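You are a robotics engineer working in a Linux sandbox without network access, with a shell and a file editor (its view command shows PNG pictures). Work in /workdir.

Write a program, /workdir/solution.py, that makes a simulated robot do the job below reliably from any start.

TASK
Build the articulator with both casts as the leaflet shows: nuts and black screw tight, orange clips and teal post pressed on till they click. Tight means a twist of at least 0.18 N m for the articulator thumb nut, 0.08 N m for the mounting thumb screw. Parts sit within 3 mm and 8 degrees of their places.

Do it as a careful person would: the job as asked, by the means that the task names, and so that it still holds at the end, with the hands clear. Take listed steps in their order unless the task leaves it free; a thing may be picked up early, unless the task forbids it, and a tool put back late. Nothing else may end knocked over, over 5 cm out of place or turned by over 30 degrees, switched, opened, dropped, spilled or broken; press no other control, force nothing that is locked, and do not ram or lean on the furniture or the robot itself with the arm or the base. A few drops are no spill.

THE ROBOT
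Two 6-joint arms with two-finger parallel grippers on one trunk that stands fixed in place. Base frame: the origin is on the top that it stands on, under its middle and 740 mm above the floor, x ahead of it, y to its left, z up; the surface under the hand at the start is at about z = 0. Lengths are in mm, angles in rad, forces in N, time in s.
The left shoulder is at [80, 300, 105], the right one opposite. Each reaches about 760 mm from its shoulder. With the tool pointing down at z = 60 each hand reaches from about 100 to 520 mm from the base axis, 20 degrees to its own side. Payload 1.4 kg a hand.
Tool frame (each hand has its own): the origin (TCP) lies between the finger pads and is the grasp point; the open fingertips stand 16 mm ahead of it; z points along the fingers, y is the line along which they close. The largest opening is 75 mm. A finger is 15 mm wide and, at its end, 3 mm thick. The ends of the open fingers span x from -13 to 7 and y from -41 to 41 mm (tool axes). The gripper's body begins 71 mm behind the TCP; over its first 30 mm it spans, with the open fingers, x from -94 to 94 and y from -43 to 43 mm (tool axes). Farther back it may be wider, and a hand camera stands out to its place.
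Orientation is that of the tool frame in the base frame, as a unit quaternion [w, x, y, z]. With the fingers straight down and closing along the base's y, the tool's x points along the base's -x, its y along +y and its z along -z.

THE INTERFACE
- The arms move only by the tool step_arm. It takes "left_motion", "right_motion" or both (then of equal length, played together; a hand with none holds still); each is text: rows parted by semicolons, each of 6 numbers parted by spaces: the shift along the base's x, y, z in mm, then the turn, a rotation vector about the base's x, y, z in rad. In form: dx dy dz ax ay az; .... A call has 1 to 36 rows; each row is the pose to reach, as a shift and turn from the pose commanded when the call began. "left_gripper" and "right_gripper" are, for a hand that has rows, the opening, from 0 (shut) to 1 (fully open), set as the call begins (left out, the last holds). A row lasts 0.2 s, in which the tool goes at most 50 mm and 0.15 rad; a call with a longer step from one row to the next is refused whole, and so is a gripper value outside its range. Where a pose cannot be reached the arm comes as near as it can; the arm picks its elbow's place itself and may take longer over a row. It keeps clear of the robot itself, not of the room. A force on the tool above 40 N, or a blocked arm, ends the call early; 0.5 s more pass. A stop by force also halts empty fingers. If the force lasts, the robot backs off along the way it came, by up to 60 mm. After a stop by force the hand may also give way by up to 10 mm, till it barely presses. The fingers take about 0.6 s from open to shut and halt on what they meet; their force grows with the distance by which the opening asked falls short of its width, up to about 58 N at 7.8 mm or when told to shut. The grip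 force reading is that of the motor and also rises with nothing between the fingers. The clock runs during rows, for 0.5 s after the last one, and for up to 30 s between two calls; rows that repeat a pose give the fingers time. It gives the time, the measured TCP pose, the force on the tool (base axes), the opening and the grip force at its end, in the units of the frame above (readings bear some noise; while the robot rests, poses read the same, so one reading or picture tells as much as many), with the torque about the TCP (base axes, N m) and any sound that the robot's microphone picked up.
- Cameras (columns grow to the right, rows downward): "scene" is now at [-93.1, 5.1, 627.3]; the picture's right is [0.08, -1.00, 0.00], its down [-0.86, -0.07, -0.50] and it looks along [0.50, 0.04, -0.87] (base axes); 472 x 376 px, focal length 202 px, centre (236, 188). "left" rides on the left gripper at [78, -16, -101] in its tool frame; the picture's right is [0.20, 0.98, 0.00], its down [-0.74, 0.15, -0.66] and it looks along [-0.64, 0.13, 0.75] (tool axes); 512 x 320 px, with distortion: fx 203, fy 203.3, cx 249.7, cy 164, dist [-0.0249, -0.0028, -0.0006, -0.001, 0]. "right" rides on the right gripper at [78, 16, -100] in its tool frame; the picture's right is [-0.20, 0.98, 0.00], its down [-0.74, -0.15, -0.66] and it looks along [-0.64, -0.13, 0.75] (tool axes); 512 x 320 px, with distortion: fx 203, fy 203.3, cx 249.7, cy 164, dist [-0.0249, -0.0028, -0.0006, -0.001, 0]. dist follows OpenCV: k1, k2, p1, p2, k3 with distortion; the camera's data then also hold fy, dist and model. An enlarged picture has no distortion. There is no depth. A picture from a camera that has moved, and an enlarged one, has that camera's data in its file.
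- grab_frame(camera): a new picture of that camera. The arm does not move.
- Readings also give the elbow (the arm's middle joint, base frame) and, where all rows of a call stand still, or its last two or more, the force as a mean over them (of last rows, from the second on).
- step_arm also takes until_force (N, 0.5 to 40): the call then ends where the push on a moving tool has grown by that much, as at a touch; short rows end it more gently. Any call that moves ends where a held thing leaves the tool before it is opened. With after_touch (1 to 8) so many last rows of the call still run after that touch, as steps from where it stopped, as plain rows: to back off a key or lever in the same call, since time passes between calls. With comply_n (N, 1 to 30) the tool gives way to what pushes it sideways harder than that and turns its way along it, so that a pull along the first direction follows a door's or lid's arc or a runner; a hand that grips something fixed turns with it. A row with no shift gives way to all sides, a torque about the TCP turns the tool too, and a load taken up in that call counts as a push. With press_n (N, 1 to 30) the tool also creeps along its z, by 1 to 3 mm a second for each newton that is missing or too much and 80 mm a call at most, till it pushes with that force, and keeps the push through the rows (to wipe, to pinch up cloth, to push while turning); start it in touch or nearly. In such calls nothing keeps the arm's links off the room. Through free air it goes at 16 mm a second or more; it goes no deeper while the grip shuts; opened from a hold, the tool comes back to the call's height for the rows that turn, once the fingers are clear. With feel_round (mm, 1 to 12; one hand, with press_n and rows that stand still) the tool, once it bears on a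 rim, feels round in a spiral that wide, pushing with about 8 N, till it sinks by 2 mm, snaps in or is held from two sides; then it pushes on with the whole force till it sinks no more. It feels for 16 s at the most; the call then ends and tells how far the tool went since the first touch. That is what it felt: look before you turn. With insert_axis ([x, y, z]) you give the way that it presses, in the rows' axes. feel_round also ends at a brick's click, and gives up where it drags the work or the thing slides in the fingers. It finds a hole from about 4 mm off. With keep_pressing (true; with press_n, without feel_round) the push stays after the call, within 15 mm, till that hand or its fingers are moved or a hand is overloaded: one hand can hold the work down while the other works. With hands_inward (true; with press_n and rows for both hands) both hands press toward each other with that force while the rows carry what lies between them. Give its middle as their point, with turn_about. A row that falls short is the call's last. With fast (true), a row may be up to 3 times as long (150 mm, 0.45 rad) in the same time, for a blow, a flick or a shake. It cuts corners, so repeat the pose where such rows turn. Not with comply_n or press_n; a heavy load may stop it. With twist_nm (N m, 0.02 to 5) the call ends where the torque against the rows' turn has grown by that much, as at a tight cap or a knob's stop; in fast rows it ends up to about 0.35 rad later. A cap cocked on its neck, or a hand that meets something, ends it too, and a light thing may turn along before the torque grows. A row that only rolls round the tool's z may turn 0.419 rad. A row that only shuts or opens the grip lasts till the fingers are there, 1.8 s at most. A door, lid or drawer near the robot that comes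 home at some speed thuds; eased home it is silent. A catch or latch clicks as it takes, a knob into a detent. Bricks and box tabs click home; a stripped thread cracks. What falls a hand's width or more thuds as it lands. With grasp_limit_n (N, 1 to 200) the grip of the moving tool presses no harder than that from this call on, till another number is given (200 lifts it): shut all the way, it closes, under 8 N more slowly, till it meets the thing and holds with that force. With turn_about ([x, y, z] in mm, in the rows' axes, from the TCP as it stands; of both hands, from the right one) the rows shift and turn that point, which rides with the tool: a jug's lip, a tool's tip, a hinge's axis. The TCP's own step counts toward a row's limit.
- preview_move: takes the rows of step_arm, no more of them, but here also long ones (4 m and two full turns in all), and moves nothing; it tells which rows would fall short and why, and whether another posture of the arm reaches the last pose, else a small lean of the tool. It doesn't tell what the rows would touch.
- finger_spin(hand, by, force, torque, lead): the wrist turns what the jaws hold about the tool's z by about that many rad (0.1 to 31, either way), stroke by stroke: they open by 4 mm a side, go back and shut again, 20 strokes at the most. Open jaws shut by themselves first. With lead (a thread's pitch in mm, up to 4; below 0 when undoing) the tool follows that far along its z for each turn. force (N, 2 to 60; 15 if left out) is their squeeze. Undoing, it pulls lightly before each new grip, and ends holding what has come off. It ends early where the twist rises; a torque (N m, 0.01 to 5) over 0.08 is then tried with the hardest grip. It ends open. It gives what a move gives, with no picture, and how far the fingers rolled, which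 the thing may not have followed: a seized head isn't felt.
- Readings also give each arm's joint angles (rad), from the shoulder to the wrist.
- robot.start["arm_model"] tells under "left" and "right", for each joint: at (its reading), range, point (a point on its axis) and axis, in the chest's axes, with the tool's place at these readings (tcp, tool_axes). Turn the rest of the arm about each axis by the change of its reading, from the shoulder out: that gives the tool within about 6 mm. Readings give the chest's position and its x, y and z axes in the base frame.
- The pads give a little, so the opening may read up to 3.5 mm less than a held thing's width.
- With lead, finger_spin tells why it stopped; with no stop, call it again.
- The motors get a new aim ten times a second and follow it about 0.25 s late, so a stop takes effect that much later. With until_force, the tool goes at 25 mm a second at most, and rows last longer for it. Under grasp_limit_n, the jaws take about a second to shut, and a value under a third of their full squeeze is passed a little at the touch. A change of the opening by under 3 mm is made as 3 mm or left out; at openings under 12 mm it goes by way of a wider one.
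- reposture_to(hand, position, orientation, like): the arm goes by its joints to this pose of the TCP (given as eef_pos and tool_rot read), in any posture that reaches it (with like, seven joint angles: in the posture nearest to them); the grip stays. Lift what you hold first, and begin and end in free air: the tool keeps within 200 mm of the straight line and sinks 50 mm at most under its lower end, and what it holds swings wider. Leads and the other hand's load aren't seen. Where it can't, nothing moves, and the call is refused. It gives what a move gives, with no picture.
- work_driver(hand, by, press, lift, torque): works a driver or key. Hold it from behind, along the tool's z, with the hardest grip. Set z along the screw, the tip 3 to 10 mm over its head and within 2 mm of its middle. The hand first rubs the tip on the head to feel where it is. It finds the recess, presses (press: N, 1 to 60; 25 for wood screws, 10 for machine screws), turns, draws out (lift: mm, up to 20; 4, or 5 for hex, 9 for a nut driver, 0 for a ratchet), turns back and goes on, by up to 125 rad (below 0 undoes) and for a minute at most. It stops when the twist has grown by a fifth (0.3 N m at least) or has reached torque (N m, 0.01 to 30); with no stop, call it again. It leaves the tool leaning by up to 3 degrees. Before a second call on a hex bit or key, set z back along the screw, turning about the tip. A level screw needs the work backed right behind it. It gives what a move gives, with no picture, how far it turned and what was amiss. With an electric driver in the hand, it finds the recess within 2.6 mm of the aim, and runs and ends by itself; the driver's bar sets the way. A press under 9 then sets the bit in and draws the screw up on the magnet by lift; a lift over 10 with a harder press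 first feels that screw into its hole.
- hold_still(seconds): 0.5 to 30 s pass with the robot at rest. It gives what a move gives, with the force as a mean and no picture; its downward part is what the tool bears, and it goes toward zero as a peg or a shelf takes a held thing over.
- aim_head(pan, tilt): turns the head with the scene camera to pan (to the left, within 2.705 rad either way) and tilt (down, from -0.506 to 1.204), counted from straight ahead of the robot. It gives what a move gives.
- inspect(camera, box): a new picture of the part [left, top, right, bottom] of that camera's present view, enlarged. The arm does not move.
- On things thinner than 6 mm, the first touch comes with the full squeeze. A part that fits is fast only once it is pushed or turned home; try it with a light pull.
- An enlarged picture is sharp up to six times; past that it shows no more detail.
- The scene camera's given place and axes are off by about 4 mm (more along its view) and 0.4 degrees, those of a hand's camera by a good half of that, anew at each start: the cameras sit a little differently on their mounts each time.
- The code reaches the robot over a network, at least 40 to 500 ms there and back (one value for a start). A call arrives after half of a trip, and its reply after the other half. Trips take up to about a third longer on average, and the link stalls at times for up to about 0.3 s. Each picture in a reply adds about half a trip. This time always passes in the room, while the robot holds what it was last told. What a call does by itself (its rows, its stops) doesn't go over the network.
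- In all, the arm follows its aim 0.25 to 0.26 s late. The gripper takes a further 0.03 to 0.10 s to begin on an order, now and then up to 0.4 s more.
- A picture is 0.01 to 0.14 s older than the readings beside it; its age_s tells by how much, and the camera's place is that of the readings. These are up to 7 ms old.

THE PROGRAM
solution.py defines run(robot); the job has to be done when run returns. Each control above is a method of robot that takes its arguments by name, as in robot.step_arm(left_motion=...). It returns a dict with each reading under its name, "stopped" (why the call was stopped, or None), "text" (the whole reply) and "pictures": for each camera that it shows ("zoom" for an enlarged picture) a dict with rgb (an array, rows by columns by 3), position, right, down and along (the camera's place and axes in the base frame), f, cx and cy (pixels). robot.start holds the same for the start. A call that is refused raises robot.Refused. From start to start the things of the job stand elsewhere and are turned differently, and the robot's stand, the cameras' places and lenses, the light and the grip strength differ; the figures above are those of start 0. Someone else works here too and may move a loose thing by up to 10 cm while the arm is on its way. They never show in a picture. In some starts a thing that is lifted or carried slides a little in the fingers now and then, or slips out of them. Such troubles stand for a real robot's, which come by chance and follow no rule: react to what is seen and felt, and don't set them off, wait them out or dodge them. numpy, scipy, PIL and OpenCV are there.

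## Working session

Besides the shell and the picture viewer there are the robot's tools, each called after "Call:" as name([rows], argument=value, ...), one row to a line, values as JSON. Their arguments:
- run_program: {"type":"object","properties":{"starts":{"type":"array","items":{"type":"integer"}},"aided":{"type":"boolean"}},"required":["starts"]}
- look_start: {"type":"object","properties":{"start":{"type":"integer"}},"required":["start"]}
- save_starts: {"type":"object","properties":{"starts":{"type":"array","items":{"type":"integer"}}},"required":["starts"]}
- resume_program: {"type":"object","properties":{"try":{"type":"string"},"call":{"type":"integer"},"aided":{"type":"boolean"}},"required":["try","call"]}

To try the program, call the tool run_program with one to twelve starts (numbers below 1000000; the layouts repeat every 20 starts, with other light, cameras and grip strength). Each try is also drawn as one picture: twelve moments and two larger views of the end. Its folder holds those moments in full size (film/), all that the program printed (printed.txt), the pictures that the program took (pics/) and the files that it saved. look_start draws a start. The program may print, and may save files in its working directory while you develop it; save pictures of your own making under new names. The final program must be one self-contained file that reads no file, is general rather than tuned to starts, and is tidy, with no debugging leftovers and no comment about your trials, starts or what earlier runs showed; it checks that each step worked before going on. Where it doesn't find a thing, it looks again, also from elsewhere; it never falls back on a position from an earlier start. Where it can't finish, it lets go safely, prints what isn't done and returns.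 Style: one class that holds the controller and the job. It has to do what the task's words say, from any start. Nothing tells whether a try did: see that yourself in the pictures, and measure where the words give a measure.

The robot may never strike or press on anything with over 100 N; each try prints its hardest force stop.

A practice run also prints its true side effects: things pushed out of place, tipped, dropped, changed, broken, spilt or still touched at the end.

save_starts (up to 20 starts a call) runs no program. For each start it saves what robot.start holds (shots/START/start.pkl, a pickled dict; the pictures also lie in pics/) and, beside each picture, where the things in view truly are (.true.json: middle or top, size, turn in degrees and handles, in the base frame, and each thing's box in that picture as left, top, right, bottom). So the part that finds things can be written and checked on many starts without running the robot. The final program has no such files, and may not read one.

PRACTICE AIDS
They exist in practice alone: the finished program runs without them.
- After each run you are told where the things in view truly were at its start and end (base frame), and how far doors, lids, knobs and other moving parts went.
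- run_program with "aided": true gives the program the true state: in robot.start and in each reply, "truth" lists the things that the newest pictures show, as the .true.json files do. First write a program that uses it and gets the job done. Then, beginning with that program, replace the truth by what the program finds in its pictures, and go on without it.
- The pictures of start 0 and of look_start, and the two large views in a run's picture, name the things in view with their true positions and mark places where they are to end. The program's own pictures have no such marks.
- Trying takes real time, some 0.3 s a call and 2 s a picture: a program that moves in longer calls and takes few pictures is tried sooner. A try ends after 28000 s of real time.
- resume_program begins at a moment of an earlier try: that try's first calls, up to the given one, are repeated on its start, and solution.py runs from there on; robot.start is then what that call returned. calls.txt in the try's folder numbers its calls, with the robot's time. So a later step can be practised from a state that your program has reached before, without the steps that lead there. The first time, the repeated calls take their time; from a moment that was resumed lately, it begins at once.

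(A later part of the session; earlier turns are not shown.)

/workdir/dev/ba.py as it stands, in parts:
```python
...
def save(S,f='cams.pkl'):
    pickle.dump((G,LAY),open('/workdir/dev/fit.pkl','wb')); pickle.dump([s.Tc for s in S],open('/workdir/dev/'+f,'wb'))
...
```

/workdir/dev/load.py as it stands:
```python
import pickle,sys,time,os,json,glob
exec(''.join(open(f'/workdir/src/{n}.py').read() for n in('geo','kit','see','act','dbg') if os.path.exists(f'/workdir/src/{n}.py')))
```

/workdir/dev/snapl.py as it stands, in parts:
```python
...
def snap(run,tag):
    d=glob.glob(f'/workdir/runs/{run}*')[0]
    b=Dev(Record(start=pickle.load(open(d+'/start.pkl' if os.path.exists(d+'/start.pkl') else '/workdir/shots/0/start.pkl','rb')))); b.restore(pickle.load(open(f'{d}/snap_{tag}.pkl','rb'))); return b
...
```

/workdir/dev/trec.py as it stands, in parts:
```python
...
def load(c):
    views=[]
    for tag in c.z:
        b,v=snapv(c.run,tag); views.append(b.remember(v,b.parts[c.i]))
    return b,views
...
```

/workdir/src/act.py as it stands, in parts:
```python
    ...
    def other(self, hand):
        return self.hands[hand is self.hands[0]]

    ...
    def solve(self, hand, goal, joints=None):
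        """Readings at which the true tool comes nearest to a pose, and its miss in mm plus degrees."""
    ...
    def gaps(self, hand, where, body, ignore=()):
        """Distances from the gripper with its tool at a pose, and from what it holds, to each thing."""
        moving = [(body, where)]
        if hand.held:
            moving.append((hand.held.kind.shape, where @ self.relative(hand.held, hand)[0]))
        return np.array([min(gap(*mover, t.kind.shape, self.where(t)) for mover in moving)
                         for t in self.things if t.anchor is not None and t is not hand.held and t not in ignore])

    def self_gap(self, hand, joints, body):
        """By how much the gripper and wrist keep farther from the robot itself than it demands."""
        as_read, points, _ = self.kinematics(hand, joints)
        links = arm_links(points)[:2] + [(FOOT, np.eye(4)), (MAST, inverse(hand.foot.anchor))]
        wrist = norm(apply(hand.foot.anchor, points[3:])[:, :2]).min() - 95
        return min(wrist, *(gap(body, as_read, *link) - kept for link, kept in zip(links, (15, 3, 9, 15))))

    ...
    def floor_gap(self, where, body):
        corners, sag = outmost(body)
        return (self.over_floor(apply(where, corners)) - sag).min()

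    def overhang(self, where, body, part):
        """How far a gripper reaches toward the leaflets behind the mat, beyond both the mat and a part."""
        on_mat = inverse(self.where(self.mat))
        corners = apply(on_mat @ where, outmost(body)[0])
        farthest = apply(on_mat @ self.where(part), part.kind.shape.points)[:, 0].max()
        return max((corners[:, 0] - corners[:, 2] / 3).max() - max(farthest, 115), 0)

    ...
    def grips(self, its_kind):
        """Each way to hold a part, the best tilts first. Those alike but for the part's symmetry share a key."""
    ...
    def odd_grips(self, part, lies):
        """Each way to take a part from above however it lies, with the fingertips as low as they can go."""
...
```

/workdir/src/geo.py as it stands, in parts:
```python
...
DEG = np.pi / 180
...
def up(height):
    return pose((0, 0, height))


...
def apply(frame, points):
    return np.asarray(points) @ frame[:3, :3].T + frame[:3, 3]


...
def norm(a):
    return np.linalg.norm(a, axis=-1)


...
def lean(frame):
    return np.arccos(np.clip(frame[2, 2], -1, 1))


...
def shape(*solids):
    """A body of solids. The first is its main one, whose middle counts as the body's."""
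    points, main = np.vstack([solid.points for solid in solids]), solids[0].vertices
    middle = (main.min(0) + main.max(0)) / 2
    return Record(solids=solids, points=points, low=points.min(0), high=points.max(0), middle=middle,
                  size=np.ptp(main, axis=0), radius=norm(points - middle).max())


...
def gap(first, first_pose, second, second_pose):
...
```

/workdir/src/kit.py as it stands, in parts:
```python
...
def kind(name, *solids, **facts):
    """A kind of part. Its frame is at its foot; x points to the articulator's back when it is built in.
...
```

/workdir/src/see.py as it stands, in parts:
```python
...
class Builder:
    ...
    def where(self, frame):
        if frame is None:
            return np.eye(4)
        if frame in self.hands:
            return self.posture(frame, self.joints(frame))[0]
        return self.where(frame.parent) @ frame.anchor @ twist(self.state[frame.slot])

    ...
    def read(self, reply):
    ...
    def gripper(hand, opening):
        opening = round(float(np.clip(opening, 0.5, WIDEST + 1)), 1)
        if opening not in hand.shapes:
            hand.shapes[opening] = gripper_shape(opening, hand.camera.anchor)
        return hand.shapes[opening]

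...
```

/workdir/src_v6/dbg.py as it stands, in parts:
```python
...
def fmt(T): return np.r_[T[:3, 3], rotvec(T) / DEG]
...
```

```bash
cd /workdir && sed -n 150,362p src/geo.py; cat dev/snapl.py; cat dev/twhy.py; cat src/x_slip.py
```

```text
    points = points[np.unique(np.round(points / 2.5), axis=0, return_index=True)[1]]
    if joined is not None:
        edges = edges[(edges[:, 2:] != cap + joined).all(1)]
    return Record(vertices=vertices, normals=normals, offsets=(vertices @ normals.T).max(0), edges=edges,
                  points=points, solid=True, seen=seen)


def prism(polygon, bottom, top, lower_bevel=0.0, upper_bevel=0.0, **options):
    rings = [(inset(polygon, lower_bevel), bottom)] if lower_bevel else []
    rings += [(polygon, bottom + lower_bevel), (polygon, top - upper_bevel)]
    rings += [(inset(polygon, upper_bevel), top)] if upper_bevel else []
    return loft(rings, **options)


def peg(centre, radius, bottom, shoulder, top, tip_radius):
    profile = [(radius, bottom), (radius, shoulder), (tip_radius, top)]
    return loft([(circle(r, centre, 20), z) for r, z in profile], joined=0)


def mark(polygon, height):
    """An outline, such as the rim of a hole, on the underside if height is 0 and else on an upward face."""
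    index = np.arange(len(polygon))
    return Record(vertices=np.c_[polygon, np.full(len(polygon), height)], offsets=np.array([height]),
                  normals=np.array([[0, 0, 1.0 if height else -1.0]]), points=np.zeros((0, 3)),
                  edges=np.c_[index, np.roll(index, -1), 0 * index, 0 * index], solid=False, seen=True)


def shape(*solids):
    """A body of solids. The first is its main one, whose middle counts as the body's."""
    points, main = np.vstack([solid.points for solid in solids]), solids[0].vertices
    middle = (main.min(0) + main.max(0)) / 2
    return Record(solids=solids, points=points, low=points.min(0), high=points.max(0), middle=middle,
                  size=np.ptp(main, axis=0), radius=norm(points - middle).max())


def resting(body, rotation):
    """The pose in which a body so turned touches a floor, with its middle over the origin."""
    return pose(np.r_[-rotation[:2] @ body.middle, -(body.points @ rotation[2]).min()], rotation)


def depth_outside(body, points):
    """How far the nearest of some points, given in the body's frame, lies outside it; 50 at most."""
    near = points[((points > body.low - 25) & (points < body.high + 25)).all(1)]
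    if not len(near):
        return 50.0
    return min((near @ s.normals.T - s.offsets).max(1).min() for s in body.solids if s.solid)


def gap(first, first_pose, second, second_pose):
    relative = inverse(first_pose) @ second_pose
    middle = apply(relative, (second.low + second.high) / 2)
    if norm(middle - np.clip(middle, first.low, first.high)) > norm(second.high - second.low) / 2 + 25:
        return 50.0
    return min(depth_outside(first, apply(relative, second.points)),
               depth_outside(second, apply(inverse(relative), first.points)))


def gripper_shape(opening, camera):
    """Fingers, sliders, body and camera of a hand, in its tool frame."""
    sections = [(-52.0, 5.7, -65.2, 3.6, 23.8, 19.6), (-12.8, 5.2, -29.9, 0.7, 7.6, 2.5),
                (14.0, 4.9, -7.0, 0.0, 2.85, 3.25)]
    solids = []
    for side in (1, -1):
        rings = []
        for z, front, back, inner, front_outer, back_outer in sections:
            ring = np.array([(front, inner), (front, front_outer), (back, back_outer), (back, inner)])
            rings.append((((ring + [0, opening / 2]) * [1, side])[::side], z))
        solids += [loft(rings[:2], seen=False), loft(rings[1:], joined=0),
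                   prism(box(101, 30, (-43.5, side * (opening / 2 + 13))), -76, -53, seen=False)]
    return shape(*solids, prism(box(104, 90, (-43, 0)), -135, -66, seen=False),
                 prism(box(30, 30), -30, -2, frame=camera, seen=False))


def outmost(gripper):
    """A gripper's corners in its tool frame, with the soft fingertips, and how much each may hang lower than
    thought."""
    corners = np.vstack([solid.vertices for solid in gripper.solids])
    corners[corners[:, 2] > 13, 2] = 16
    return corners, 0.035 * (16 - corners[:, 2])


def link_shape(length, radius):
    return shape(prism(circle(radius, corners=8), -radius / 2, length + radius / 2, seen=False))


# ---------------------------------------------------------------------------------------------- pictures

def project(view, points):
    """Pixels of points that are given in the camera's frame."""
    depth = np.maximum(points[..., 2], 1e-3)
    x, y = points[..., 0] / depth, points[..., 1] / depth
    if view.distortion is not None:
        k1, k2, p1, p2 = view.distortion[:4]
        r = np.minimum(x * x + y * y, 3.0)
        radial = 1 + k1 * r + k2 * r * r
        x, y = (x * radial + 2 * p1 * x * y + p2 * (r + 2 * x * x),
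                y * radial + 2 * p2 * x * y + p1 * (r + 2 * y * y))
    return np.stack([x, y], -1) * view.focal + view.centre


def in_view(view, points, pixels):
    return ((points[..., 2] > 20) & (norm(points[..., :2]) < 1.7 * points[..., 2])
            & (pixels > 3).all(-1) & (pixels < view.size - 4).all(-1))


def sample(image, pixels):
    listed = pixels.reshape(-1, 2).astype(np.float32)
    padded = np.vstack([listed, np.zeros((1000 - len(listed) % 1000, 2), np.float32)]).reshape(-1, 1000, 2)
    values = cv2.remap(image, padded, None, cv2.INTER_LINEAR, borderMode=cv2.BORDER_REPLICATE)
    return values.reshape((-1,) + image.shape[2:])[:len(listed)].reshape(pixels.shape[:-1] + image.shape[2:])


def make_view(picture, camera):
    rgb = np.asarray(picture["rgb"], np.float32)
    return Record(camera=camera, rgb=rgb, size=np.array(rgb.shape[1::-1]), distortion=picture.get("dist"),
                  focal=np.array([picture["f"], picture.get("fy", picture["f"])]),
                  centre=np.array([picture["cx"], picture["cy"]]) - 0.5,
                  image=cv2.GaussianBlur(22 * np.sqrt(rgb + 10), (0, 0), 0.6), gradients={}, hits={})


def camera_pose(picture):
    u, _, vt = np.linalg.svd(np.c_[picture["right"], picture["down"], picture["along"]])
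    return pose(picture["position"], u @ vt)


def hidden(points, bodies):
    """Which points (camera frame) lie behind one of the bodies, each a shape and its pose there."""
    result = np.zeros(len(points), bool)
    reach = norm(points)
    for body, frame in bodies:
        middle = apply(frame, (body.low + body.high) / 2)
        near = norm(cross(points, middle)) < reach * norm(body.high - body.low) / 2
        back = inverse(frame)
        for solid in body.solids:
            index = np.flatnonzero(near & ~result)
            if not solid.solid or not len(index):
                continue
            rate = points[index] @ back[:3, :3].T @ solid.normals.T
            crossing = (solid.offsets - 0.05 - solid.normals @ back[:3, 3]) / np.where(rate, rate, 1e-9)
            enters = np.where(rate < 0, crossing, 0).max(1)
            leaves = np.where(rate >= 0, crossing, 1).min(1)
            result[index[(enters > 0) & (enters < leaves) & (enters < 0.999)]] = True
    return result


def outline(view, body, frame, spacing):
    """Points (camera frame) along a body's outline, with the outward normal of each in the picture."""
    eye = inverse(frame)[:3, 3]
    rows = [np.zeros((0, 9))]
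    for solid in body.solids:
        if not solid.seen:
            continue
        facing = (solid.normals @ eye > solid.offsets)[solid.edges[:, 2:]]
        edges = solid.edges[facing[:, 0] != facing[:, 1] if solid.solid else facing[:, 0]]
        vertices = apply(frame, solid.vertices)
        a, b = vertices[edges[:, 0]], vertices[edges[:, 1]]
        apparent = norm(cross(unit(a + b), b - a)) / np.maximum(np.maximum(a[:, 2], b[:, 2]), 60)
        ends = np.r_[0, np.cumsum(apparent * view.focal[0] / spacing)]
        places = np.arange(0.5, ends[-1])
        k = np.searchsorted(ends, places) - 1
        points = a[k] + ((places - ends[k]) / np.diff(ends)[k])[:, None] * (b - a)[k]
        rows.append(np.c_[points, unit(b - a)[k], unit(points - vertices.mean(0))])
    points, along, outward = np.split(np.vstack(rows), 3, 1)
    pixels = project(view, points)
    normals = unit(project(view, points + 0.01 * along) - pixels)[:, ::-1] * [1, -1]
    normals *= np.where(((project(view, points + 0.01 * outward) - pixels) * normals).sum(1) < 0, -1, 1)[:, None]
    keep = in_view(view, points, pixels)
    return points[keep], normals[keep]


def find_edges(view, pixels, normals, reach):
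    """Offset along its normal from each pixel to the likeliest edge within its reach, and its strength."""
    span = np.ceil(reach.max()) + 1.5
    steps = np.arange(-span, span + 0.1, 0.5)
    line = pixels[:, None] + steps[:, None] * normals[:, None]
    beside = 1.2 * normals[:, None, ::-1] * [1, -1]
    colours = sample(view.image, np.stack([line - beside, line, line + beside])).mean(0)
    strength, steps = norm(colours[:, 4:] - colours[:, :-4]), steps[3:-3]
    left, middle, right = strength[:, :-2], strength[:, 1:-1], strength[:, 2:]
    distance = np.abs(steps) / reach[:, None]
    merit = np.sqrt(middle) * np.exp(-0.8 * distance ** 2) * (middle >= left) * (middle > right) * (distance <= 1)
    best = np.arange(len(pixels)), merit.argmax(1)
    bend = np.minimum(left[best] - 2 * middle[best] + right[best], -1e-6)
    offsets = steps[best[1]] + np.clip(0.25 * (left[best] - right[best]) / bend, -0.25, 0.25)
    return offsets, middle[best] * (merit[best] > 0)


def edge_score(view, pixels, normals, blur):
    """From 0 to 1: how well outlines (last two axes of pixels) lie on edges that run the same way."""
    if blur not in view.gradients:
        smooth = cv2.GaussianBlur(view.image, (0, 0), blur)
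        gx, gy = (cv2.Sobel(smooth, cv2.CV_32F, *order) * blur / 8 for order in ((1, 0), (0, 1)))
        view.gradients[blur] = np.dstack([(gx * gx).sum(2), (gx * gy).sum(2), (gy * gy).sum(2)])
    weights = np.c_[normals[:, 0] ** 2, 2 * normals[:, 0] * normals[:, 1], normals[:, 1] ** 2]
    strength = np.sqrt(np.maximum((sample(view.gradients[blur], pixels) * weights).sum(-1), 0))
    inside = (pixels > 0).all(-1) & (pixels < view.size).all(-1)
    return np.where(inside, strength / (strength + 10), 0.25).mean(-1)


def support(hits, things, unseen=0.0):
    """The share of some things' outlines that a fit found on edges."""
    flags = np.concatenate([hits.get(thing.name, []) for thing in things])
    return flags.mean() if len(flags) >= 14 else unseen


def blueness(rgb):
    return np.log(rgb[..., 2] + 12) - np.log(rgb[..., 0] + 12)


def tints(rgb, reference):
    """Colours as red against green, blue against green and lightness, all relative to a reference."""
    ratio = np.log(rgb + 12) - np.log(reference + 12)
    return np.stack([ratio[..., 0] - ratio[..., 1], ratio[..., 2] - ratio[..., 1], ratio.mean(-1)], -1)
exec(open('/workdir/dev/load.py').read())
SNAP=None;VERBOSE=0;OVERLAY=0
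exec(open('/workdir/src/wrap.py').read())
def snap(run,tag):
    d=glob.glob(f'/workdir/runs/{run}*')[0]
    b=Dev(Record(start=pickle.load(open(d+'/start.pkl' if os.path.exists(d+'/start.pkl') else '/workdir/shots/0/start.pkl','rb')))); b.restore(pickle.load(open(f'{d}/snap_{tag}.pkl','rb'))); return b
def snapv(run,tag):
    b=snap(run,tag); d=glob.glob(f'/workdir/runs/{run}*')[0]; v=Record(**pickle.load(open(f'{d}/snap_{tag}.pkl','rb'))['view'])
    v.camera={'scene':b.head,'left':b.hands[0].camera,'right':b.hands[1].camera}[v.camera]; v.rgb=np.float32(v.rgb); v.image=cv2.GaussianBlur(22*np.sqrt(v.rgb+10),(0,0),0.6); return b,v
exec(open('/workdir/dev/trec.py').read().split("def one(")[0])
import collections
C=cases(); ims=[]
def why(b,g,part,lies):
    hand=g.hand; where=lies@g.tool; body=b.gripper(hand,g.width+18)
    if norm(where[:2,3]-b.other(hand).foot.anchor[:2,3])<220: return 'other'
    if b.overhang(where,body,part)>25: return 'over'
    if b.floor_gap(where,body)<-1: return 'floor'
    j,m=b.solve(hand,where)
    if m>.3: return 'ik'
    if b.solve(hand,up(40)@where,j)[1]>.3: return 'ik2'
    if b.self_gap(hand,j,body)<-7.5: return 'self'
    T=[t for t in b.things if t.anchor is not None and t not in(part,b.mat)]; G=b.gaps(hand,where,body,(part,b.mat))
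    return T[G.argmin()].name if G.min()<.5 else 'ok'
for k in map(int,sys.argv[1].split(',')):
    c=C[k]; b,views=load(c); part=b.parts[c.i]; r=pickle.load(open(f'/tmp/rec_{k}.pkl','rb')); b.assume(part,r.where,(0,0,0),(0,0,0))
    print(k,part.name,fmt(r.where).round(),'low',b.over_floor(apply(r.where,part.kind.shape.points)).min().round(1),dict(collections.Counter(why(b,g,part,r.where) for g in b.odd_grips(part,r.where))),dict(collections.Counter(why(b,g,part,r.where) for g in b.grips(part.kind))))
    ims+=[draw(b,v,part,r.where,c) for v in views[:3]]
tile(ims,6,'/tmp/m.png')

WORD = dict(zip([k.name for k in (SLEEVE,BRIDGE,NUT,LOWER_PLATE,TABLE,LOWER_CAST,WAX,UPPER_CAST,UPPER_PLATE,ARM,CLIP,POST,PIN,SCREW)],'sleeve,bridge,thumb nut,lower mounting,pin table,lower study,wax,upper study,upper mounting,upper arm,clip,post,incisal,screw'.split(',')))
def true_now(b, part):
    for l in b.log[::-1]:
        T = l[2].get('truth')
        if T: return [(t.get('centre'), t.get('tilt')) for t in (T['things'] if isinstance(T, dict) else T) if WORD[part.kind.name] in t.get('name', '')]
def experiment(b):
    rng = np.random.default_rng(int(b.hands[0].joints.sum() * 1e6) % 100000 + SEED)
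    drops = set(DROPS or rng.choice(17, N_DROPS, False)); b.say('DROPS', sorted(int(d) for d in drops))
    old_put, old_ex = Dev.put, Dev.examine
    def ex(self, part, point): r = old_ex(self, part, point); self.say('  examined', r, true_now(self, part)); return r
    def put(self, part, grip):
        k = self.parts.index(part)
        if k not in drops: return old_put(self, part, grip)
        drops.remove(k); hand = grip.hand; start = self.where(hand)
        turned = min(self.likenesses(part.kind), key=lambda t: self.to_seat(grip, part, self.seat(part) @ t))
        stations = self.route(hand, start, self.carrying(part, self.seat(part, part.kind.entry + 4) @ turned), hand.body, 8)
        n = 1 + int(rng.uniform(0, 0.7) * len(stations))
        self.drive(hand, self.line(hand, self.aimed(hand), [up(30) @ start], 12) + self.line(hand, self.aimed(hand), stations[:n], 35)[1:], rest=0)
        hand.held = None; self.lose(part, True); self.say('DROPPED', part.name, self.where(part)[:3, 3].round())
        self.drive(hand, [self.aimed(hand)], grip.width + 8, rest=3)
        raise InterruptedError('dropped')
    Dev.put, Dev.examine = put, ex
    b.build()
    print(' ' * 2500)
DROPS, N_DROPS, SEED = [], 4, 0
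```

```bash
cd /workdir && cat > dev/why.py <<'E'
exec(open('/workdir/dev/snapl.py').read())
import collections,time
def why(b,g,part,lies,rise=40):
    hand=g.hand; where=lies@g.tool; body=b.gripper(hand,g.width+10)
    if where[2,2]>-.5: return 'flat'
    if norm(where[:2,3]-b.other(hand).foot.anchor[:2,3])<220: return 'other'
    if b.overhang(where,body,part)>25: return 'over'
    if b.floor_gap(where,body)<-1: return 'floor'
    j,m=b.solve(hand,where)
    if m>.3: return 'ik'
    j2,m=b.solve(hand,up(rise)@where,j)
    if m>.3: return 'ik2'
    if min(b.self_gap(hand,j,body),b.self_gap(hand,j2,body))<-5.5: return 'self'
    T=[t for t in b.things if t.anchor is not None and t not in(part,b.mat)]; G=b.gaps(hand,where,body,(part,b.mat))
    return f'{T[G.argmin()].name} {int(G.min()//3*3)}' if G.min()<.5 else 'ok'
if __name__=='__main__':
  for a in sys.argv[1:]:
    b=snap(*a.split(':')); part=b.parts[b.done]; lies=b.where(part)
    print(a,part.name,apply(lies,part.kind.shape.middle).round(),'lean',round(lean(lies)/DEG),'axes',lies[:3,:3].round(2).T.tolist(),'base',fmt(b.where(b.base)).round())
    print('  near',[(t.name,round(gap(part.kind.shape,lies,t.kind.shape,b.where(t)))) for t in b.things[1:] if t is not part and t.anchor is not None and gap(part.kind.shape,lies,t.kind.shape,b.where(t))<30])
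    for h in b.hands:
        print('  ',h.name,'odd',dict(collections.Counter(why(b,g,part,lies) for g in b.odd_grips(part,lies) if g.hand is h)))
        print('  ',h.name,'std',dict(collections.Counter(why(b,g,part,lies) for g in b.grips(part.kind) if g.hand is h)))
E
python3 dev/why.py 037_start1:nt117 037_start5:nt136 037_start2:nt162 037_start8:nt810; ls runs/037_start1
```

```text
037_start1:nt117 bridge (3) [318. 180.  20.] lean 90 axes [[-0.86, 0.51, 0.0], [0.0, 0.0, 1.0], [0.51, 0.86, -0.0]] base [241.  83.   8.   0.  -0.  -0.]
  near [('base', 4), ('sleeve (2)', 18), ('clip (13)', 0)]
   left odd {'base -15': 2, 'base -12': 3, 'ik': 2, 'over': 3}
   left std {'flat': 54}
   right odd {'ik': 8, 'over': 2}
   right std {'flat': 54}
037_start5:nt136 bridge (3) [332. 174.  20.] lean 90 axes [[-0.54, 0.84, 0.0], [0.01, -0.0, 1.0], [0.84, 0.54, -0.0]] base [234.  86.   8.   0.  -0.   0.]
  near [('base', 4), ('sleeve (2)', 20)]
   left odd {'base -15': 2, 'base -12': 1, 'base -9': 2, 'ik': 3, 'over': 2}
   left std {'flat': 54}
   right odd {'ik': 10}
   right std {'flat': 54}
037_start2:nt162 thumb nut (4) [363.  80.  18.] lean 1 axes [[-1.0, -0.09, -0.02], [0.09, -1.0, 0.0], [-0.02, -0.0, 1.0]] base [233.  90.   8.   0.  -0.   0.]
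  near [('base', 20)]
   left odd {'over': 253, 'bridge (3) -9': 15, 'bridge (3) -18': 5, 'bridge (3) -27': 6, 'bridge (3) -36': 12, 'bridge (3) -33': 13, 'bridge (3) -21': 8, 'bridge (3) -30': 7, 'base -33': 3, 'base -36': 8, 'bridge (3) -24': 7, 'bridge (3) -15': 9, 'ik2': 9, 'ik': 83, 'bridge (3) -6': 27, 'base -27': 2, 'base -24': 3, 'base -21': 1, 'base -15': 1, 'bridge (3) -12': 14, 'base -9': 1, 'bridge (3) -3': 1, 'bridge (3) 0': 1}
   left std {'over': 120, 'bridge (3) -12': 10, 'bridge (3) -9': 17, 'bridge (3) -6': 9, 'ik': 18, 'bridge (3) -21': 9, 'base -15': 1, 'bridge (3) -15': 3, 'bridge (3) -18': 5, 'base -21': 1, 'bridge (3) -24': 2, 'bridge (3) -27': 4, 'bridge (3) -30': 6, 'bridge (3) -33': 4, 'ik2': 1, 'bridge (3) -3': 1, 'bridge (3) -36': 4, 'base -27': 1}
   right odd {'over': 253, 'bridge (3) -9': 7, 'bridge (3) -18': 6, 'bridge (3) -27': 3, 'bridge (3) -36': 16, 'bridge (3) -33': 10, 'bridge (3) -21': 5, 'bridge (3) -30': 5, 'base -33': 2, 'base -36': 2, 'bridge (3) -24': 5, 'bridge (3) -15': 6, 'base -24': 2, 'ik': 129, 'ik2': 16, 'bridge (3) -12': 7, 'bridge (3) -6': 14, 'bridge (3) -3': 4}
   right std {'over': 120, 'ik': 31, 'bridge (3) -12': 9, 'bridge (3) -9': 9, 'bridge (3) -6': 6, 'bridge (3) -15': 3, 'bridge (3) -18': 4, 'ik2': 9, 'bridge (3) -21': 5, 'bridge (3) -30': 4, 'bridge (3) -24': 1, 'bridge (3) -27': 4, 'bridge (3) -33': 4, 'base -15': 1, 'bridge (3) -36': 3, 'base -27': 1, 'base -21': 1, 'bridge (3) -3': 1}
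037_start8:nt810 clip (14) [112. 235.   8.] lean 92 axes [[-0.9, 0.43, -0.0], [0.01, 0.03, 1.0], [0.43, 0.9, -0.03]] base [233.  85.   8.  -0.  -0.  -0.]
  near []
   left odd {'self': 39, 'ik2': 6, 'ik': 25}
   left std {'flat': 18}
   right odd {'other': 70}
   right std {'flat': 18}
calls.txt
film
film.png
ov_0078.jpg
ov_0081.jpg
ov_0107.jpg
pics
printed.txt
snap_0.pkl
snap_1.pkl
snap_2.pkl
snap_end.pkl
snap_nt117.pkl
snap_v107.pkl
snap_v78.pkl
snap_v81.pkl
snap_z108_1.pkl
snap_z112_2.pkl
snap_z115_3.pkl
solution.py
start.pkl
```

```bash
cd /workdir && ls runs/037_start2/film | tail -4; python3 - <<'E'
from PIL import Image
import glob
ims=[Image.open(sorted(glob.glob(f'/workdir/runs/037_start{k}/film/*'))[-1]).convert('RGB') for k in (1,5,2,8)]
print([i.size for i in ims])
w,h=700,int(700*ims[0].size[1]/ims[0].size[0])
o=Image.new('RGB',(2*w,2*h))
for n,i in enumerate(ims): o.paste(i.resize((w,h)),((n%2)*w,(n//2)*h))
o.save('/tmp/o.png')
E
cat shots/0/pics/*scene.true.json | python3 -c "
import json,sys
T=json.load(sys.stdin); T=T['things'] if isinstance(T,dict) else T
for t in T: print({k:v for k,v in t.items() if k!='box'})" | grep -i -E "leaf|mat|table|stand" | head
```

```text
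08_247s.png
09_296s.png
10_371s.png
11_423s.png
[(640, 400), (640, 400), (640, 400), (640, 400)]
{'name': 'pin table', 'centre': [266.0, -395.0, 14.0], 'size': [32.0, 32.0, 13.0], 'yaw': -90.0, 'tilt': 0, 'foot_top_z': [8.0, 21.0]}
{'name': 'articulator leaflet', 'centre': [519.0, -239.0, 133.0], 'size': [420.0, 193.0, 265.0], 'yaw': -93.0, 'tilt': 0, 'foot_top_z': [0.0, 265.0]}
```

View /tmp/o.png

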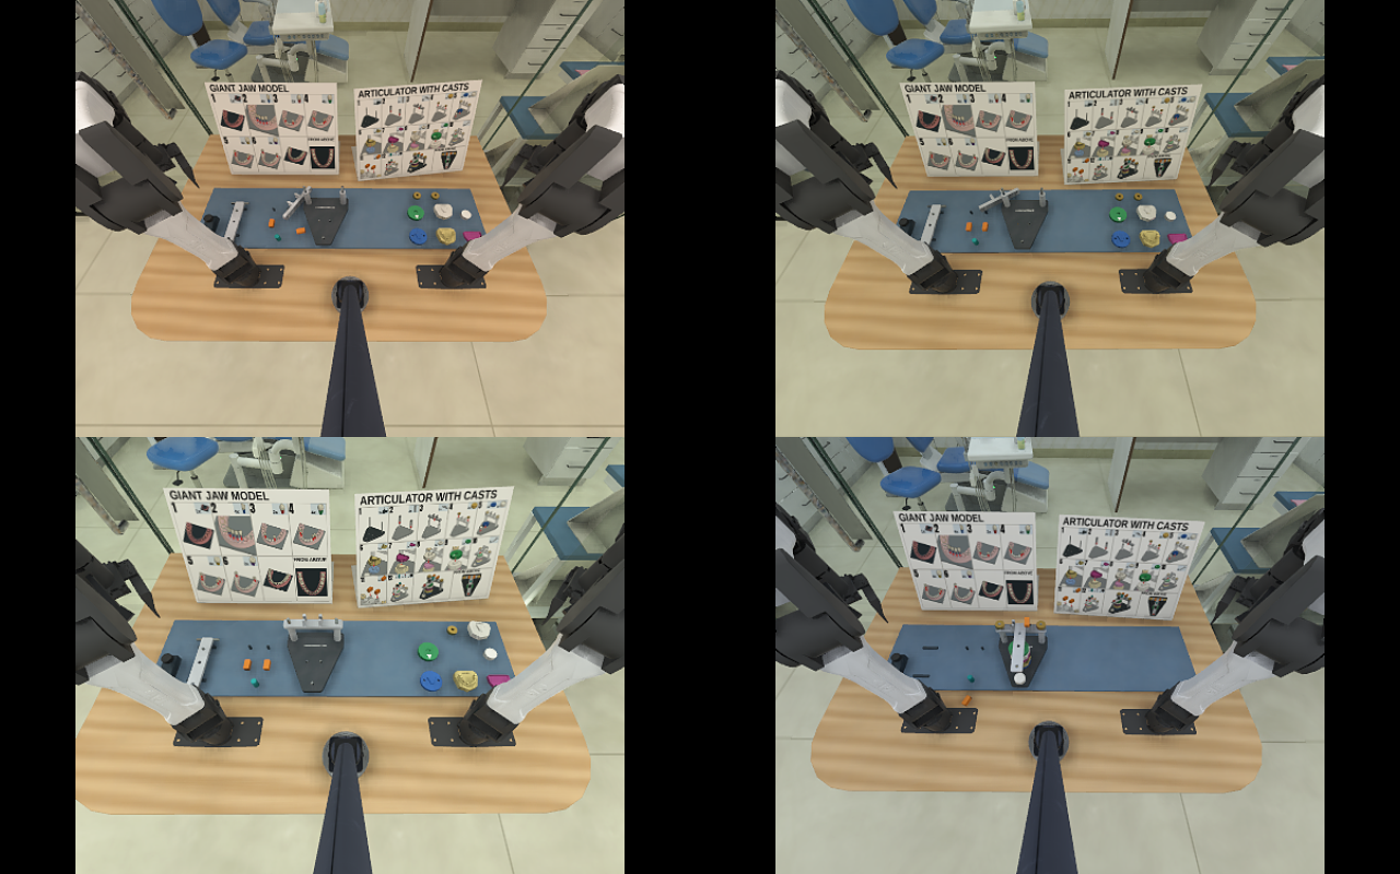

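```bash
cd /workdir && cat dev/tplan.py; cat dev/cases.py | head -30; grep -h -i -E "slipped|DROPPED|examined" runs/0{1,2,3}*/printed.txt | cut -c1-170 | tail -70
```

```text
exec(open('/workdir/dev/trec.py').read().split("def one(")[0])
import io,contextlib
C=cases()
def one(k):
    c=C[k]; b,views=load(c); part=b.parts[c.i]; out=io.StringIO()
    with contextlib.redirect_stdout(out):
        pt=c.point if part.kind is not PIN else c.true
        f=f'/tmp/rec_{k}.pkl'
        if os.path.exists(f): r=pickle.load(open(f,'rb'))
        else:
            r=Builder.recognise(b,views,part,pt)
            far=np.array([[90,0,0],[-90,0,0],[0,90,0],[0,-90,0]])[k%4]*(1.4 if part.kind in(ARM,BRIDGE,PIN) else 1)
            r2=Builder.recognise(b,views,part,c.true*[1,1,0]+far+[0,0,18]); r.fp=r2.score; r.fpd=norm((r2.where-r.where)[:3,3]) if r2.score else 0
            o=[p for p in b.parts if p.known and p.kind is not part.kind and norm(b.where(p)[:2,3]-pt[:2])>110]; o=o[k%len(o)]
            _,v2=load(c); v2=[b.remember(v,o) for v in [snapv(c.run,t)[1] for t in c.z]] if 0 else None
            vs=[]
            for tag in c.z:
                bb,v=snapv(c.run,tag); bb.assume(bb.parts[c.i],r.where,(0,0,0),(0,0,0)); vs.append(bb.remember(v,bb.parts[b.parts.index(o)]))
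            r.fo=(o.name,Builder.recognise(bb,vs,bb.parts[b.parts.index(o)],c.point).score)
            pickle.dump(r,open(f,'wb'))
        b.assume(part,r.where,(0,0,0),(0,0,0)); part.fallen=True
        for kd in (POST,PIN,SCREW): kd.on_arm=False
        t=time.process_time()
        try: g,spot=b.plan(part,False)
        except RuntimeError as e: print(e)
    L=[l.split('] ',1)[-1] for l in out.getvalue().splitlines()]
    L=[l for l in L if not l.startswith(('no grip','changeover inf'))]
    return f"{k} {c.name[:9]} s{r.score:.2f} fp{r.fp:.2f}/{r.fpd:.0f} {r.fo[0][:9]}:{r.fo[1]:.2f} L{lean(r.where)/DEG:.0f} {time.process_time()-t:.0f}s "+(L[-1].split(')',1)[-1] if L else '')[:80]
if __name__=='__main__':
    import multiprocessing as mp; cv2.setNumThreads(1); os.chdir('/tmp')
    ks=[int(x) for x in sys.argv[1].split(',')] if len(sys.argv)>1 else [k for k,c in enumerate(C) if c.true is not None and norm(c.true[:2]-c.point[:2])<42]
    print('\n'.join(mp.get_context('fork').Pool(2).map(one,ks,1)))
exec(open('/workdir/dev/dropview.py').read().split("if __name__")[0])
def cases(runs='029'):
    out=[]
    for d in sorted(glob.glob(f'/workdir/runs/{runs}_*'),key=lambda d:int(d.split('start')[1])):
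        run=d.split('/')[-1]; G={}
        for f in glob.glob(d+'/snap_z*.pkl'):
            tag=f.split('snap_')[1][:-4]; i,a,n=map(int,tag[1:].split('_')); G.setdefault((i,a),[]).append(n)
        L=[(int(l[1:].split()[0]),l) for l in open(d+'/printed.txt') if ' DROP ' in l]
        for (i,a),ns in sorted(G.items(),key=lambda kv:kv[1]):
            ns=sorted(ns); l=[l for n,l in L if n==ns[-1]]
            if not l: continue
            l=l[0]; tr=eval(l[l.index('] [')+2:]); pt=np.array(l[l.index(') [')+3:l.index('] [')].split(),float)
            out.append(Record(run=run,i=i,a=a,z=[f'z{i}_{a}_{n}' for n in ns],w=[f'w{i}_{a}_{n-1}' for n in ns],point=np.r_[pt[:2],18],true=np.array(tr[0][0]) if tr else None,tilt=tr[0][1] if tr else None,name=LEAFLET[i][0].name))
    return out
[393 1130s]   examined True []
Trying again: the incisal pin (16) slipped from the fingers.
Trying again: the incisal pin (16) slipped from the fingers.
[760 1393s] DROPPED incisal pin (16) [255. 341.  48.]
Trying again: dropped.
[770 1418s]   examined False [([208.0, 335.0, 14.0], 87)]
[812 1525s]   examined True [([208.0, 335.0, 14.0], 87)]
Trying again: the incisal pin (16) slipped from the fingers.
[841 1592s]   examined True [([215.0, 331.0, 14.0], 87)]
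Trying again: the incisal pin (16) slipped from the fingers.
[902 1738s]   examined False [([215.0, 323.0, 14.0], 87)]
[945 1848s]   examined True [([215.0, 323.0, 14.0], 87)]
[978 1936s]   examined True [([338.0, 268.0, 14.0], 87)]
[1042 2040s] DROPPED thumb screw (17) [253. 333.  55.]
Trying again: dropped.
[1054 2064s]   examined True [([260.0, 329.0, 21.0], 0)]
[103 196s] DROPPED bridge (3) [279. 190. 127.]
Trying again: dropped.
[117 224s]   examined True [([318.0, 193.0, 20.0], 90)]
[134 313s] DROPPED thumb nut (4) [317.  30. 134.]
Trying again: dropped.
[162 392s]   examined True [([366.0, 75.0, 16.0], 0), ([344.0, -305.0, 16.0], 0)]
Trying again: the lower cast (8) slipped from the fingers.
[516 1003s]   examined False [([186.0, -309.0, 22.0], 0)]
[561 1111s]   examined True [([186.0, -309.0, 22.0], 0)]
[583 1164s]   examined True [([186.0, -309.0, 22.0], 0)]
[692 1337s] DROPPED upper plate (11) [247. -39.  63.]
Trying again: dropped.
[706 1364s]   examined True [([248.0, -45.0, 14.0], 0)]
Trying again: the upper arm (12) slipped from the fingers.
[762 1468s]   examined True [([256.0, 312.0, 16.0], 0)]
[870 1619s] DROPPED post (15) [219. 168.  76.]
Trying again: dropped.
[884 1646s]   examined True [([221.0, 162.0, 22.0], 0)]
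Trying again: the incisal pin (16) slipped from the fingers.
[937 1740s]   examined True [([193.0, 461.0, 56.0], 5)]
[993 1839s] DROPPED thumb screw (17) [241. 224.  85.]
Trying again: dropped.
[1005 1863s]   examined True [([264.0, 214.0, 22.0], 90)]
[1036 1935s]   examined True [([336.0, 302.0, 21.0], 90)]
[109 241s] DROPPED bridge (3) [281. 169. 125.]
Trying again: dropped.
[136 319s]   examined True [([344.0, 179.0, 20.0], 90)]
[47 127s] DROPPED sleeve (1) [299. 101. 131.]
Trying again: dropped.
[60 153s]   examined True [([323.0, 134.0, 31.0], 90), ([286.0, 265.0, 39.0], 0)]
[94 240s]   examined True [([198.0, -91.0, 18.0], 90), ([286.0, 265.0, 39.0], 0)]
[653 1351s] DROPPED upper cast (10) [ 266. -294.   46.]
Trying again: dropped.
[666 1374s]   examined True [([268.0, -292.0, 25.0], 0)]
[821 1611s] DROPPED post (15) [223. 159.  76.]
Trying again: dropped.
[835 1638s]   examined True [([226.0, 162.0, 22.0], 0)]
[880 1719s] DROPPED incisal pin (16) [250. 357.  47.]
Trying again: dropped.
[890 1743s]   examined False [([211.0, 328.0, 14.0], 87)]
[933 1858s]   examined True [([211.0, 328.0, 14.0], 87)]
[47 120s] DROPPED sleeve (1) [296. 120. 129.]
Trying again: dropped.
[60 146s]   examined True [([297.0, 119.0, 53.0], 0), ([286.0, 265.0, 39.0], 0)]
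[166 316s] DROPPED thumb nut (4) [ 328. -141.   50.]
Trying again: dropped.
[179 342s]   examined True [([344.0, -240.0, 16.0], 0), ([331.0, -139.0, 16.0], 0)]
[617 1258s] DROPPED upper cast (10) [ 250. -155.   45.]
Trying again: dropped.
[630 1283s]   examined True [([251.0, -154.0, 25.0], 0)]
[753 1470s] DROPPED clip (14) [282. 138. 131.]
Trying again: dropped.
[766 1503s]   examined False [([114.0, 235.0, 8.0], 90), ([309.0, 65.0, 120.0], 0)]
[810 1612s]   examined True [([114.0, 235.0, 8.0], 90), ([309.0, 65.0, 120.0], 0)]
```

```bash
cd /workdir && cat src/wrap.py; cat dev/lg.sh
```

```text
import pickle, base64, zlib, time, traceback
class Dev(Builder):
    def __init__(self, robot):
        self.n = 0; self.log = []; self.t = 0; self.nv = 0
        super().__init__(robot)
    def say(self, *a): print(f'[{self.n} {self.t:.0f}s]', *a)
    def call(self, control, **kw):
        self.n += 1
        r = super().call(control, **kw)
        self.t = r.get('time', self.t)
        self.log.append((control, kw, {k: v for k, v in r.items() if LOG or k != 'pictures'}))
        odd = {k: v for k, v in r.items() if not k.startswith(('left_', 'right_', 'chest', 'head', 'time', 'text', 'pictures', 'truth')) and v and 'joints allow' not in k}
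        if odd: self.say(control, {k: v for k, v in odd.items() if not k.startswith('stopped ')})
        return r
    def take_in(self, view):
        h = view.camera.parent; T0 = self.where(view.camera); kn = [t for t in self.things if t.known]
        held = h.held if h and h.held and h.held.parent is h else None
        if held: H0 = self.relative(held, h)[0]
        before = pickle.dumps(self.memory())
        ok = super().take_in(view)
        lost = [t.name for t in kn if not t.known]
        weak = [k for k, v in view.hits.items() if len(v) >= 40 and v.mean() < 0.55]
        if lost or not ok or weak:
            pickle.dump(dict(pickle.loads(before), view={k: v.name if k == 'camera' else {} if k in ('hits', 'gradients') else np.uint8(v) if k == 'rgb' else v for k, v in vars(view).items() if k != 'image'}), open(f'snap_v{self.n}.pkl', 'wb'))
        if VERBOSE or lost or not ok or weak:
            self.say('  pic', view.camera.name[0], int(view.focal[0]), '' if ok else 'BAD', fmt(inverse(T0) @ self.where(view.camera)).round(1), sup(view), f'LOST {lost}' if lost else '',
                     f'inhand {fmt(inverse(H0) @ self.relative(held, h)[0]).round(1)}' if held else '')
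        if OVERLAY or lost or not ok or weak: cv2.imwrite(f'ov_{self.n:04d}.jpg', overlay(self, view, 1.5)[..., ::-1])
        return ok
    def seek(self, view, thing):
        ok = super().seek(view, thing)
        if ok and (self.done or VERBOSE > 1): self.say('  found', thing.name, fmt(self.where(thing)).round(1))
        return ok
    def choose_grip(self, part, lies, seat):
        t = time.process_time(); g = super().choose_grip(part, lies, seat)
        if g.cost < np.inf:
            T = (seat if lies is None else lies) @ g.tool
            self.say('grip', part.name, g.hand.name, 'yaw', round(heading(T) / DEG % 360 - 180), 'tilt', round(180 - lean(T) / DEG), f'cost {g.cost:.1f} {time.process_time() - t:.1f}s', 'take' * (lies is not None), 'seat' * (seat is not None))
        else: self.say('no grip', part.name, f'{time.process_time() - t:.1f}s')
        return g
    def changeover(self, part, seat):
        r = super().changeover(part, seat); self.say('changeover', round(r[0], 1), None if r[2] is None else fmt(r[2])); return r
    def grasp(self, part, grip):
        ok = super().grasp(part, grip); hand = grip.hand
        self.say('grasp', ok, hand.width, 'tool miss', self.relative(hand, part)[0][:3, 3] - grip.tool[:3, 3], 'at', fmt(self.where(part)).round(1))
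        return ok
    def misfit(self, part, height=0.):
        r = super().misfit(part, height); T = self.where(part); place = self.seat(part, height) @ up(-height)
        self.say('  misfit', round(r[0], 2), (T[:3, 3] - place[:3, 3]).round(1), fmt(inverse(place) @ T)[3:].round(1))
        return r
    def press(self, part, hand):
        n = self.n; r = super().press(part, hand); self.say('PRESS', r, [l[2][hand.name + '_wrist_force'][2] for l in self.log[n - self.n:]]); return r
    def withdraw(self): self.snapshot('end'); super().withdraw()
    def straighten(self, *a):
        super().straighten(*a); self.say('arm', fmt(self.relative(self.upper_arm, self.base)[0]))
    def put_aside(self, hand): self.say('PUT ASIDE', hand.held.name, hand.width); super().put_aside(hand)
    def turnover(self, part):
        t = time.process_time(); c, g, w = r = super().turnover(part)
        if g is None: self.say('NO TURNOVER'); self.snapshot(f'nt{self.n}')
        else:
            T = self.where(part) @ g.tool; U = w @ g.tool
            self.say('TURNOVER', part.name, f'cost {c:.0f}', g.hand.name, 'w', round(g.width), 'lean', round(lean(self.where(part)) / DEG), '->', round(lean(w) / DEG), 'tilts', round(180 - lean(T) / DEG), round(180 - lean(U) / DEG), 'to', w[:2, 3].round(), f'{time.process_time() - t:.0f}s')
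        return r
    def recognise(self, views, part, point):
        r = super().recognise(views, part, point)
        self.say('RECOGNISE', part.name, len(views), point[:2].round(), *((f'score {r.score:.2f} share {self.colour_share(views, part, r.where):.2f}', apply(r.where, (part.kind.shape.low + part.kind.shape.high) / 2).round(), 'lean', round(lean(r.where) / DEG)) if r else ()))
        return r
    def remember(self, view, part):
        if hasattr(self.robot, 'step_arm'): self.nv += 1; self.keep(view, f'z{self.n}_{self.nv}')
        return super().remember(view, part)
    def keep(self, view, tag):
        pickle.dump(dict(self.memory(), view={k: v.name if k == 'camera' else {} if k in ('hits', 'gradients') else np.uint8(v) if k == 'rgb' else v for k, v in vars(view).items() if k != 'image'}), open(f'snap_{tag}.pkl', 'wb'))
    def wiggle(self, *a): self.say('WIGGLE', a[-1]); super().wiggle(*a)
    def longest_stroke(self, *a):
        h, y = r = super().longest_stroke(*a); self.say('stroke', h.name, round(y[0] / DEG), round(y[-1] / DEG)); return r
    def turn_back(self, part, hand, yaws, opening):
        super().turn_back(part, hand, yaws, opening)
        self.say('  stroke: part z', round(self.relative(part, self.base)[0][2, 3], 1), 'tool off', (self.where(hand) - self.astride(part, 0))[:3, 3].round(1), 'base', fmt(self.where(self.base))[[0, 1, 5]])
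    def tighten(self, part, hand, last):
        n = self.n; r = super().tighten(part, hand, last)
        L = [l[2] for l in self.log[n - self.n:] if l[0] == 'step_arm']
        self.say('  TIGHTEN', r, [l[hand.name + '_ft_torque'][2] for l in L], 'J6', round((L[-1][hand.name + '_joint angles'][6] - L[0][hand.name + '_joint angles'][6]) / DEG, 1), 'w', L[0][hand.name + '_gripper_width'], hand.width); return r
    def glide(self, hand, goal, *a, **kw):
        r = super().glide(hand, goal, *a, **kw)
        if hand.held and VERBOSE: self.say('  glide to z', round(goal[2, 3], 1), 'off', (self.where(hand) - goal)[:3, 3], (rotvec(self.where(hand) @ inverse(goal)) / DEG).round(1), 'F', self.log[-1][2].get(hand.name + '_wrist_force'))
        return r
    def expect(self, thing, relative, *a):
        self.say('placed', thing.name, fmt(self.relative(thing, self.base)[0]), 'base', fmt(self.where(self.base)))
        super().expect(thing, relative, *a)
    def frames(self): return self.things + [self.head] + [f for h in self.hands for f in (h.foot, h.camera)]
    def refit(self, view, thing, *a):
        ok = super().refit(view, thing, *a); self.say('REFIT', thing.name, ok, sup(view), fmt(self.where(thing))); return ok
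    def search(self, thing):
        if not thing.known: self.say('SEARCH', thing.name)
        super().search(thing)
    def snapshot(self, tag): pickle.dump(self.memory(), open(f'snap_{tag}.pkl', 'wb')); self.say('SNAP', tag)
    def memory(self):
        return dict(places=[(p.place, p.proud) for p in self.parts], stands=self.trestles, fallen=[t.fallen for t in self.things], n=self.n, done=self.done, state=self.state, spread=self.spread, colours=self.mat_colours,
                 frames=[(f.anchor, f.parent and f.parent.name, getattr(f, 'known', None)) for f in self.frames()],
                 hands=[{k: (v and v.name if k == 'held' else v) for k, v in vars(h).items() if k not in ('foot', 'camera', 'body', 'shapes', 'grip')} for h in self.hands])
    def restore(self, s):
        by = {f.name: f for f in self.things + self.hands}; self.trestles = s.get('stands', [])
        for t, v in zip(self.things, s.get('fallen', [])): t.fallen = v
        self.n, self.done, self.state, self.spread, self.mat_colours = s['n'], s['done'], s['state'], s['spread'], s['colours']
        for f, (a, p, k) in zip(self.frames(), s['frames']): f.anchor, f.parent, f.known = a, by.get(p), k
        for p, (a, b) in zip(self.parts, s.get('places', [])): p.place, p.proud = a, b
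        for h, d in zip(self.hands, s['hands']):
            vars(h).update(d); h.held = by.get(h.held); h.shapes = {}; h.body = self.gripper(h, h.width)
    def step(self, part):
        self.snapshot(self.done)
        if self.done >= STOP: raise StopIteration
        if not self.done: self.say('unknown', [t.name for t in self.things if not t.known])
        super().step(part)
def run(robot):
    if SNAP:
        real = robot
        class Proxy:
            start = pickle.loads(zlib.decompress(base64.b64decode(START)))
            def __getattr__(self, k): return getattr(real, k)
        robot = Proxy()
    pickle.dump({**robot.start, 'pictures': {c: {k: v for k, v in p.items() if k != 'rgb'} for c, p in robot.start['pictures'].items()}}, open('start.pkl', 'wb'))
    b = Dev(robot)
    if SNAP: b.restore(pickle.loads(zlib.decompress(base64.b64decode(SNAP))))
    t = time.time()
    try: (EXPERIMENT or Dev.build)(b)
    except StopIteration: pass
    except Exception: print(traceback.format_exc()[-1500:]); b.snapshot('fail')
    print('real clock', time.strftime('%H:%M:%S'))
    print('real time', round(time.time() - t), 'cpu', round(time.process_time()))
    if LOG: pickle.dump(b.log, open('log.pkl', 'wb'))
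#!/bin/bash
# usage: lg.sh run_glob [from] [to]
grep -v "  pic \|stroke: part\|SNAP\|^ *$" runs/$1*/printed.txt | awk -v a=${2:-0} -v b=${3:-99999} '{n=substr($1,2)+0; if (substr($1,1,1)!="[") n=last; last=n; if (n>=a && n<=b) print}' | sed -e "s/hand out of reach, approached as far as the arm can/OOR/; s/; the commanded pose is now the measured one//; s/  */ /g" | cut -c1-${W:-190}
```

```bash
cd /workdir && for f in runs/*/printed.txt; do grep -n -E "grasp True|left the tool|slipped" $f | awk -v f=$(basename $(dirname $f)) '/grasp True/{g=$0} /left the tool/{match(g,/\[[0-9]+ [0-9]+s\]/); a=substr(g,RSTART,RLENGTH); match(g,/at \[.*/); w=substr(g,RSTART,26); match($0,/\[[0-9]+ [0-9]+s\]/); b=substr($0,RSTART,RLENGTH); p=f" "a" "b" "w} /slipped/{print p, $4,$5,$6}'; done | tail -50; dev/lg.sh 037_start7 | grep -i -E "stop|force|Trying|Giving|TURNOVER" | cut -c1-200 | head -30
```

```text
033_start29 [759 1387s] [761 1395s] at [185.5 465.6   7.8  -0. incisal pin (16)
033_start29 [1089 2048s] [1091 2060s] at [348.6 397.6  10.4  61. incisal pin (16)
036_start29 [823 1554s] [824 1557s] at [ 250.1  340.8    8.4   incisal pin (16)
036_start29 [852 1623s] [853 1625s] at [ 257.1  335.2    9.1   incisal pin (16)
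037_start4 [502 960s] [503 963s] at [ 186.8 -304.3    8.1   lower cast (8)
037_start4 [748 1441s] [750 1445s] at [229.7 391.3  15.2   0. upper arm (12)
037_start4 [925 1715s] [926 1718s] at [186.4 465.7   7.9   0. incisal pin (16)
Trying again: dropped.
[60 153s] TURNOVER sleeve (1) cost 51 left w 62 lean 90 -> 90 tilts 38 25 to [ 202. -123.] 4s
[94 240s] TURNOVER sleeve (1) cost 5 right w 19 lean 90 -> 0 tilts 45 45 to [ 331. -374.] 3s
[317 738s] step_arm {'stopped': 'stopped in row 10 (left hand): the torque grew by the amount asked'}
[436 1036s] step_arm {'stopped': 'stopped in row 14 (left hand): the torque grew by the amount asked'}
[487 1082s] step_arm {'stopped': 'stopped in row 4 (left hand): the torque grew by the amount asked'}
Trying again: dropped.
[818 1608s] step_arm {'stopped': 'stopped in row 1 (left hand): the force on the tool passed its limit at 40 N (the readings are from after the stop)', 'stops so far': '1, the hardest at 40 
[821 1611s] step_arm {'stops so far': '1, the hardest at 40 N'}
[822 1613s] step_arm {'stops so far': '1, the hardest at 40 N'}
Trying again: dropped.
[823 1615s] step_arm {'stops so far': '1, the hardest at 40 N'}
[824 1621s] step_arm {'stops so far': '1, the hardest at 40 N'}
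[827 1623s] step_arm {'stops so far': '1, the hardest at 40 N'}
[828 1630s] step_arm {'stops so far': '1, the hardest at 40 N'}
[831 1638s] step_arm {'stops so far': '1, the hardest at 40 N'}
[836 1650s] step_arm {'stops so far': '1, the hardest at 40 N'}
[837 1656s] step_arm {'stops so far': '1, the hardest at 40 N'}
[840 1659s] step_arm {'stops so far': '1, the hardest at 40 N'}
[843 1661s] step_arm {'stops so far': '1, the hardest at 40 N'}
[844 1664s] step_arm {'stops so far': '1, the hardest at 40 N'}
[847 1667s] step_arm {'stops so far': '1, the hardest at 40 N'}
[848 1674s] step_arm {'stops so far': '1, the hardest at 40 N'}
[851 1677s] step_arm {'stops so far': '1, the hardest at 40 N'}
[854 1680s] step_arm {'stops so far': '1, the hardest at 40 N'}
[857 1684s] step_arm {'stops so far': '1, the hardest at 40 N'}
[860 1686s] step_arm {'stops so far': '1, the hardest at 40 N'}
[861 1687s] step_arm {'stops so far': '1, the hardest at 40 N'}
[862 1688s] step_arm {'stops so far': '1, the hardest at 40 N'}
[863 1689s] step_arm {'heard': 'snap', 'stops so far': '1, the hardest at 40 N'}
```

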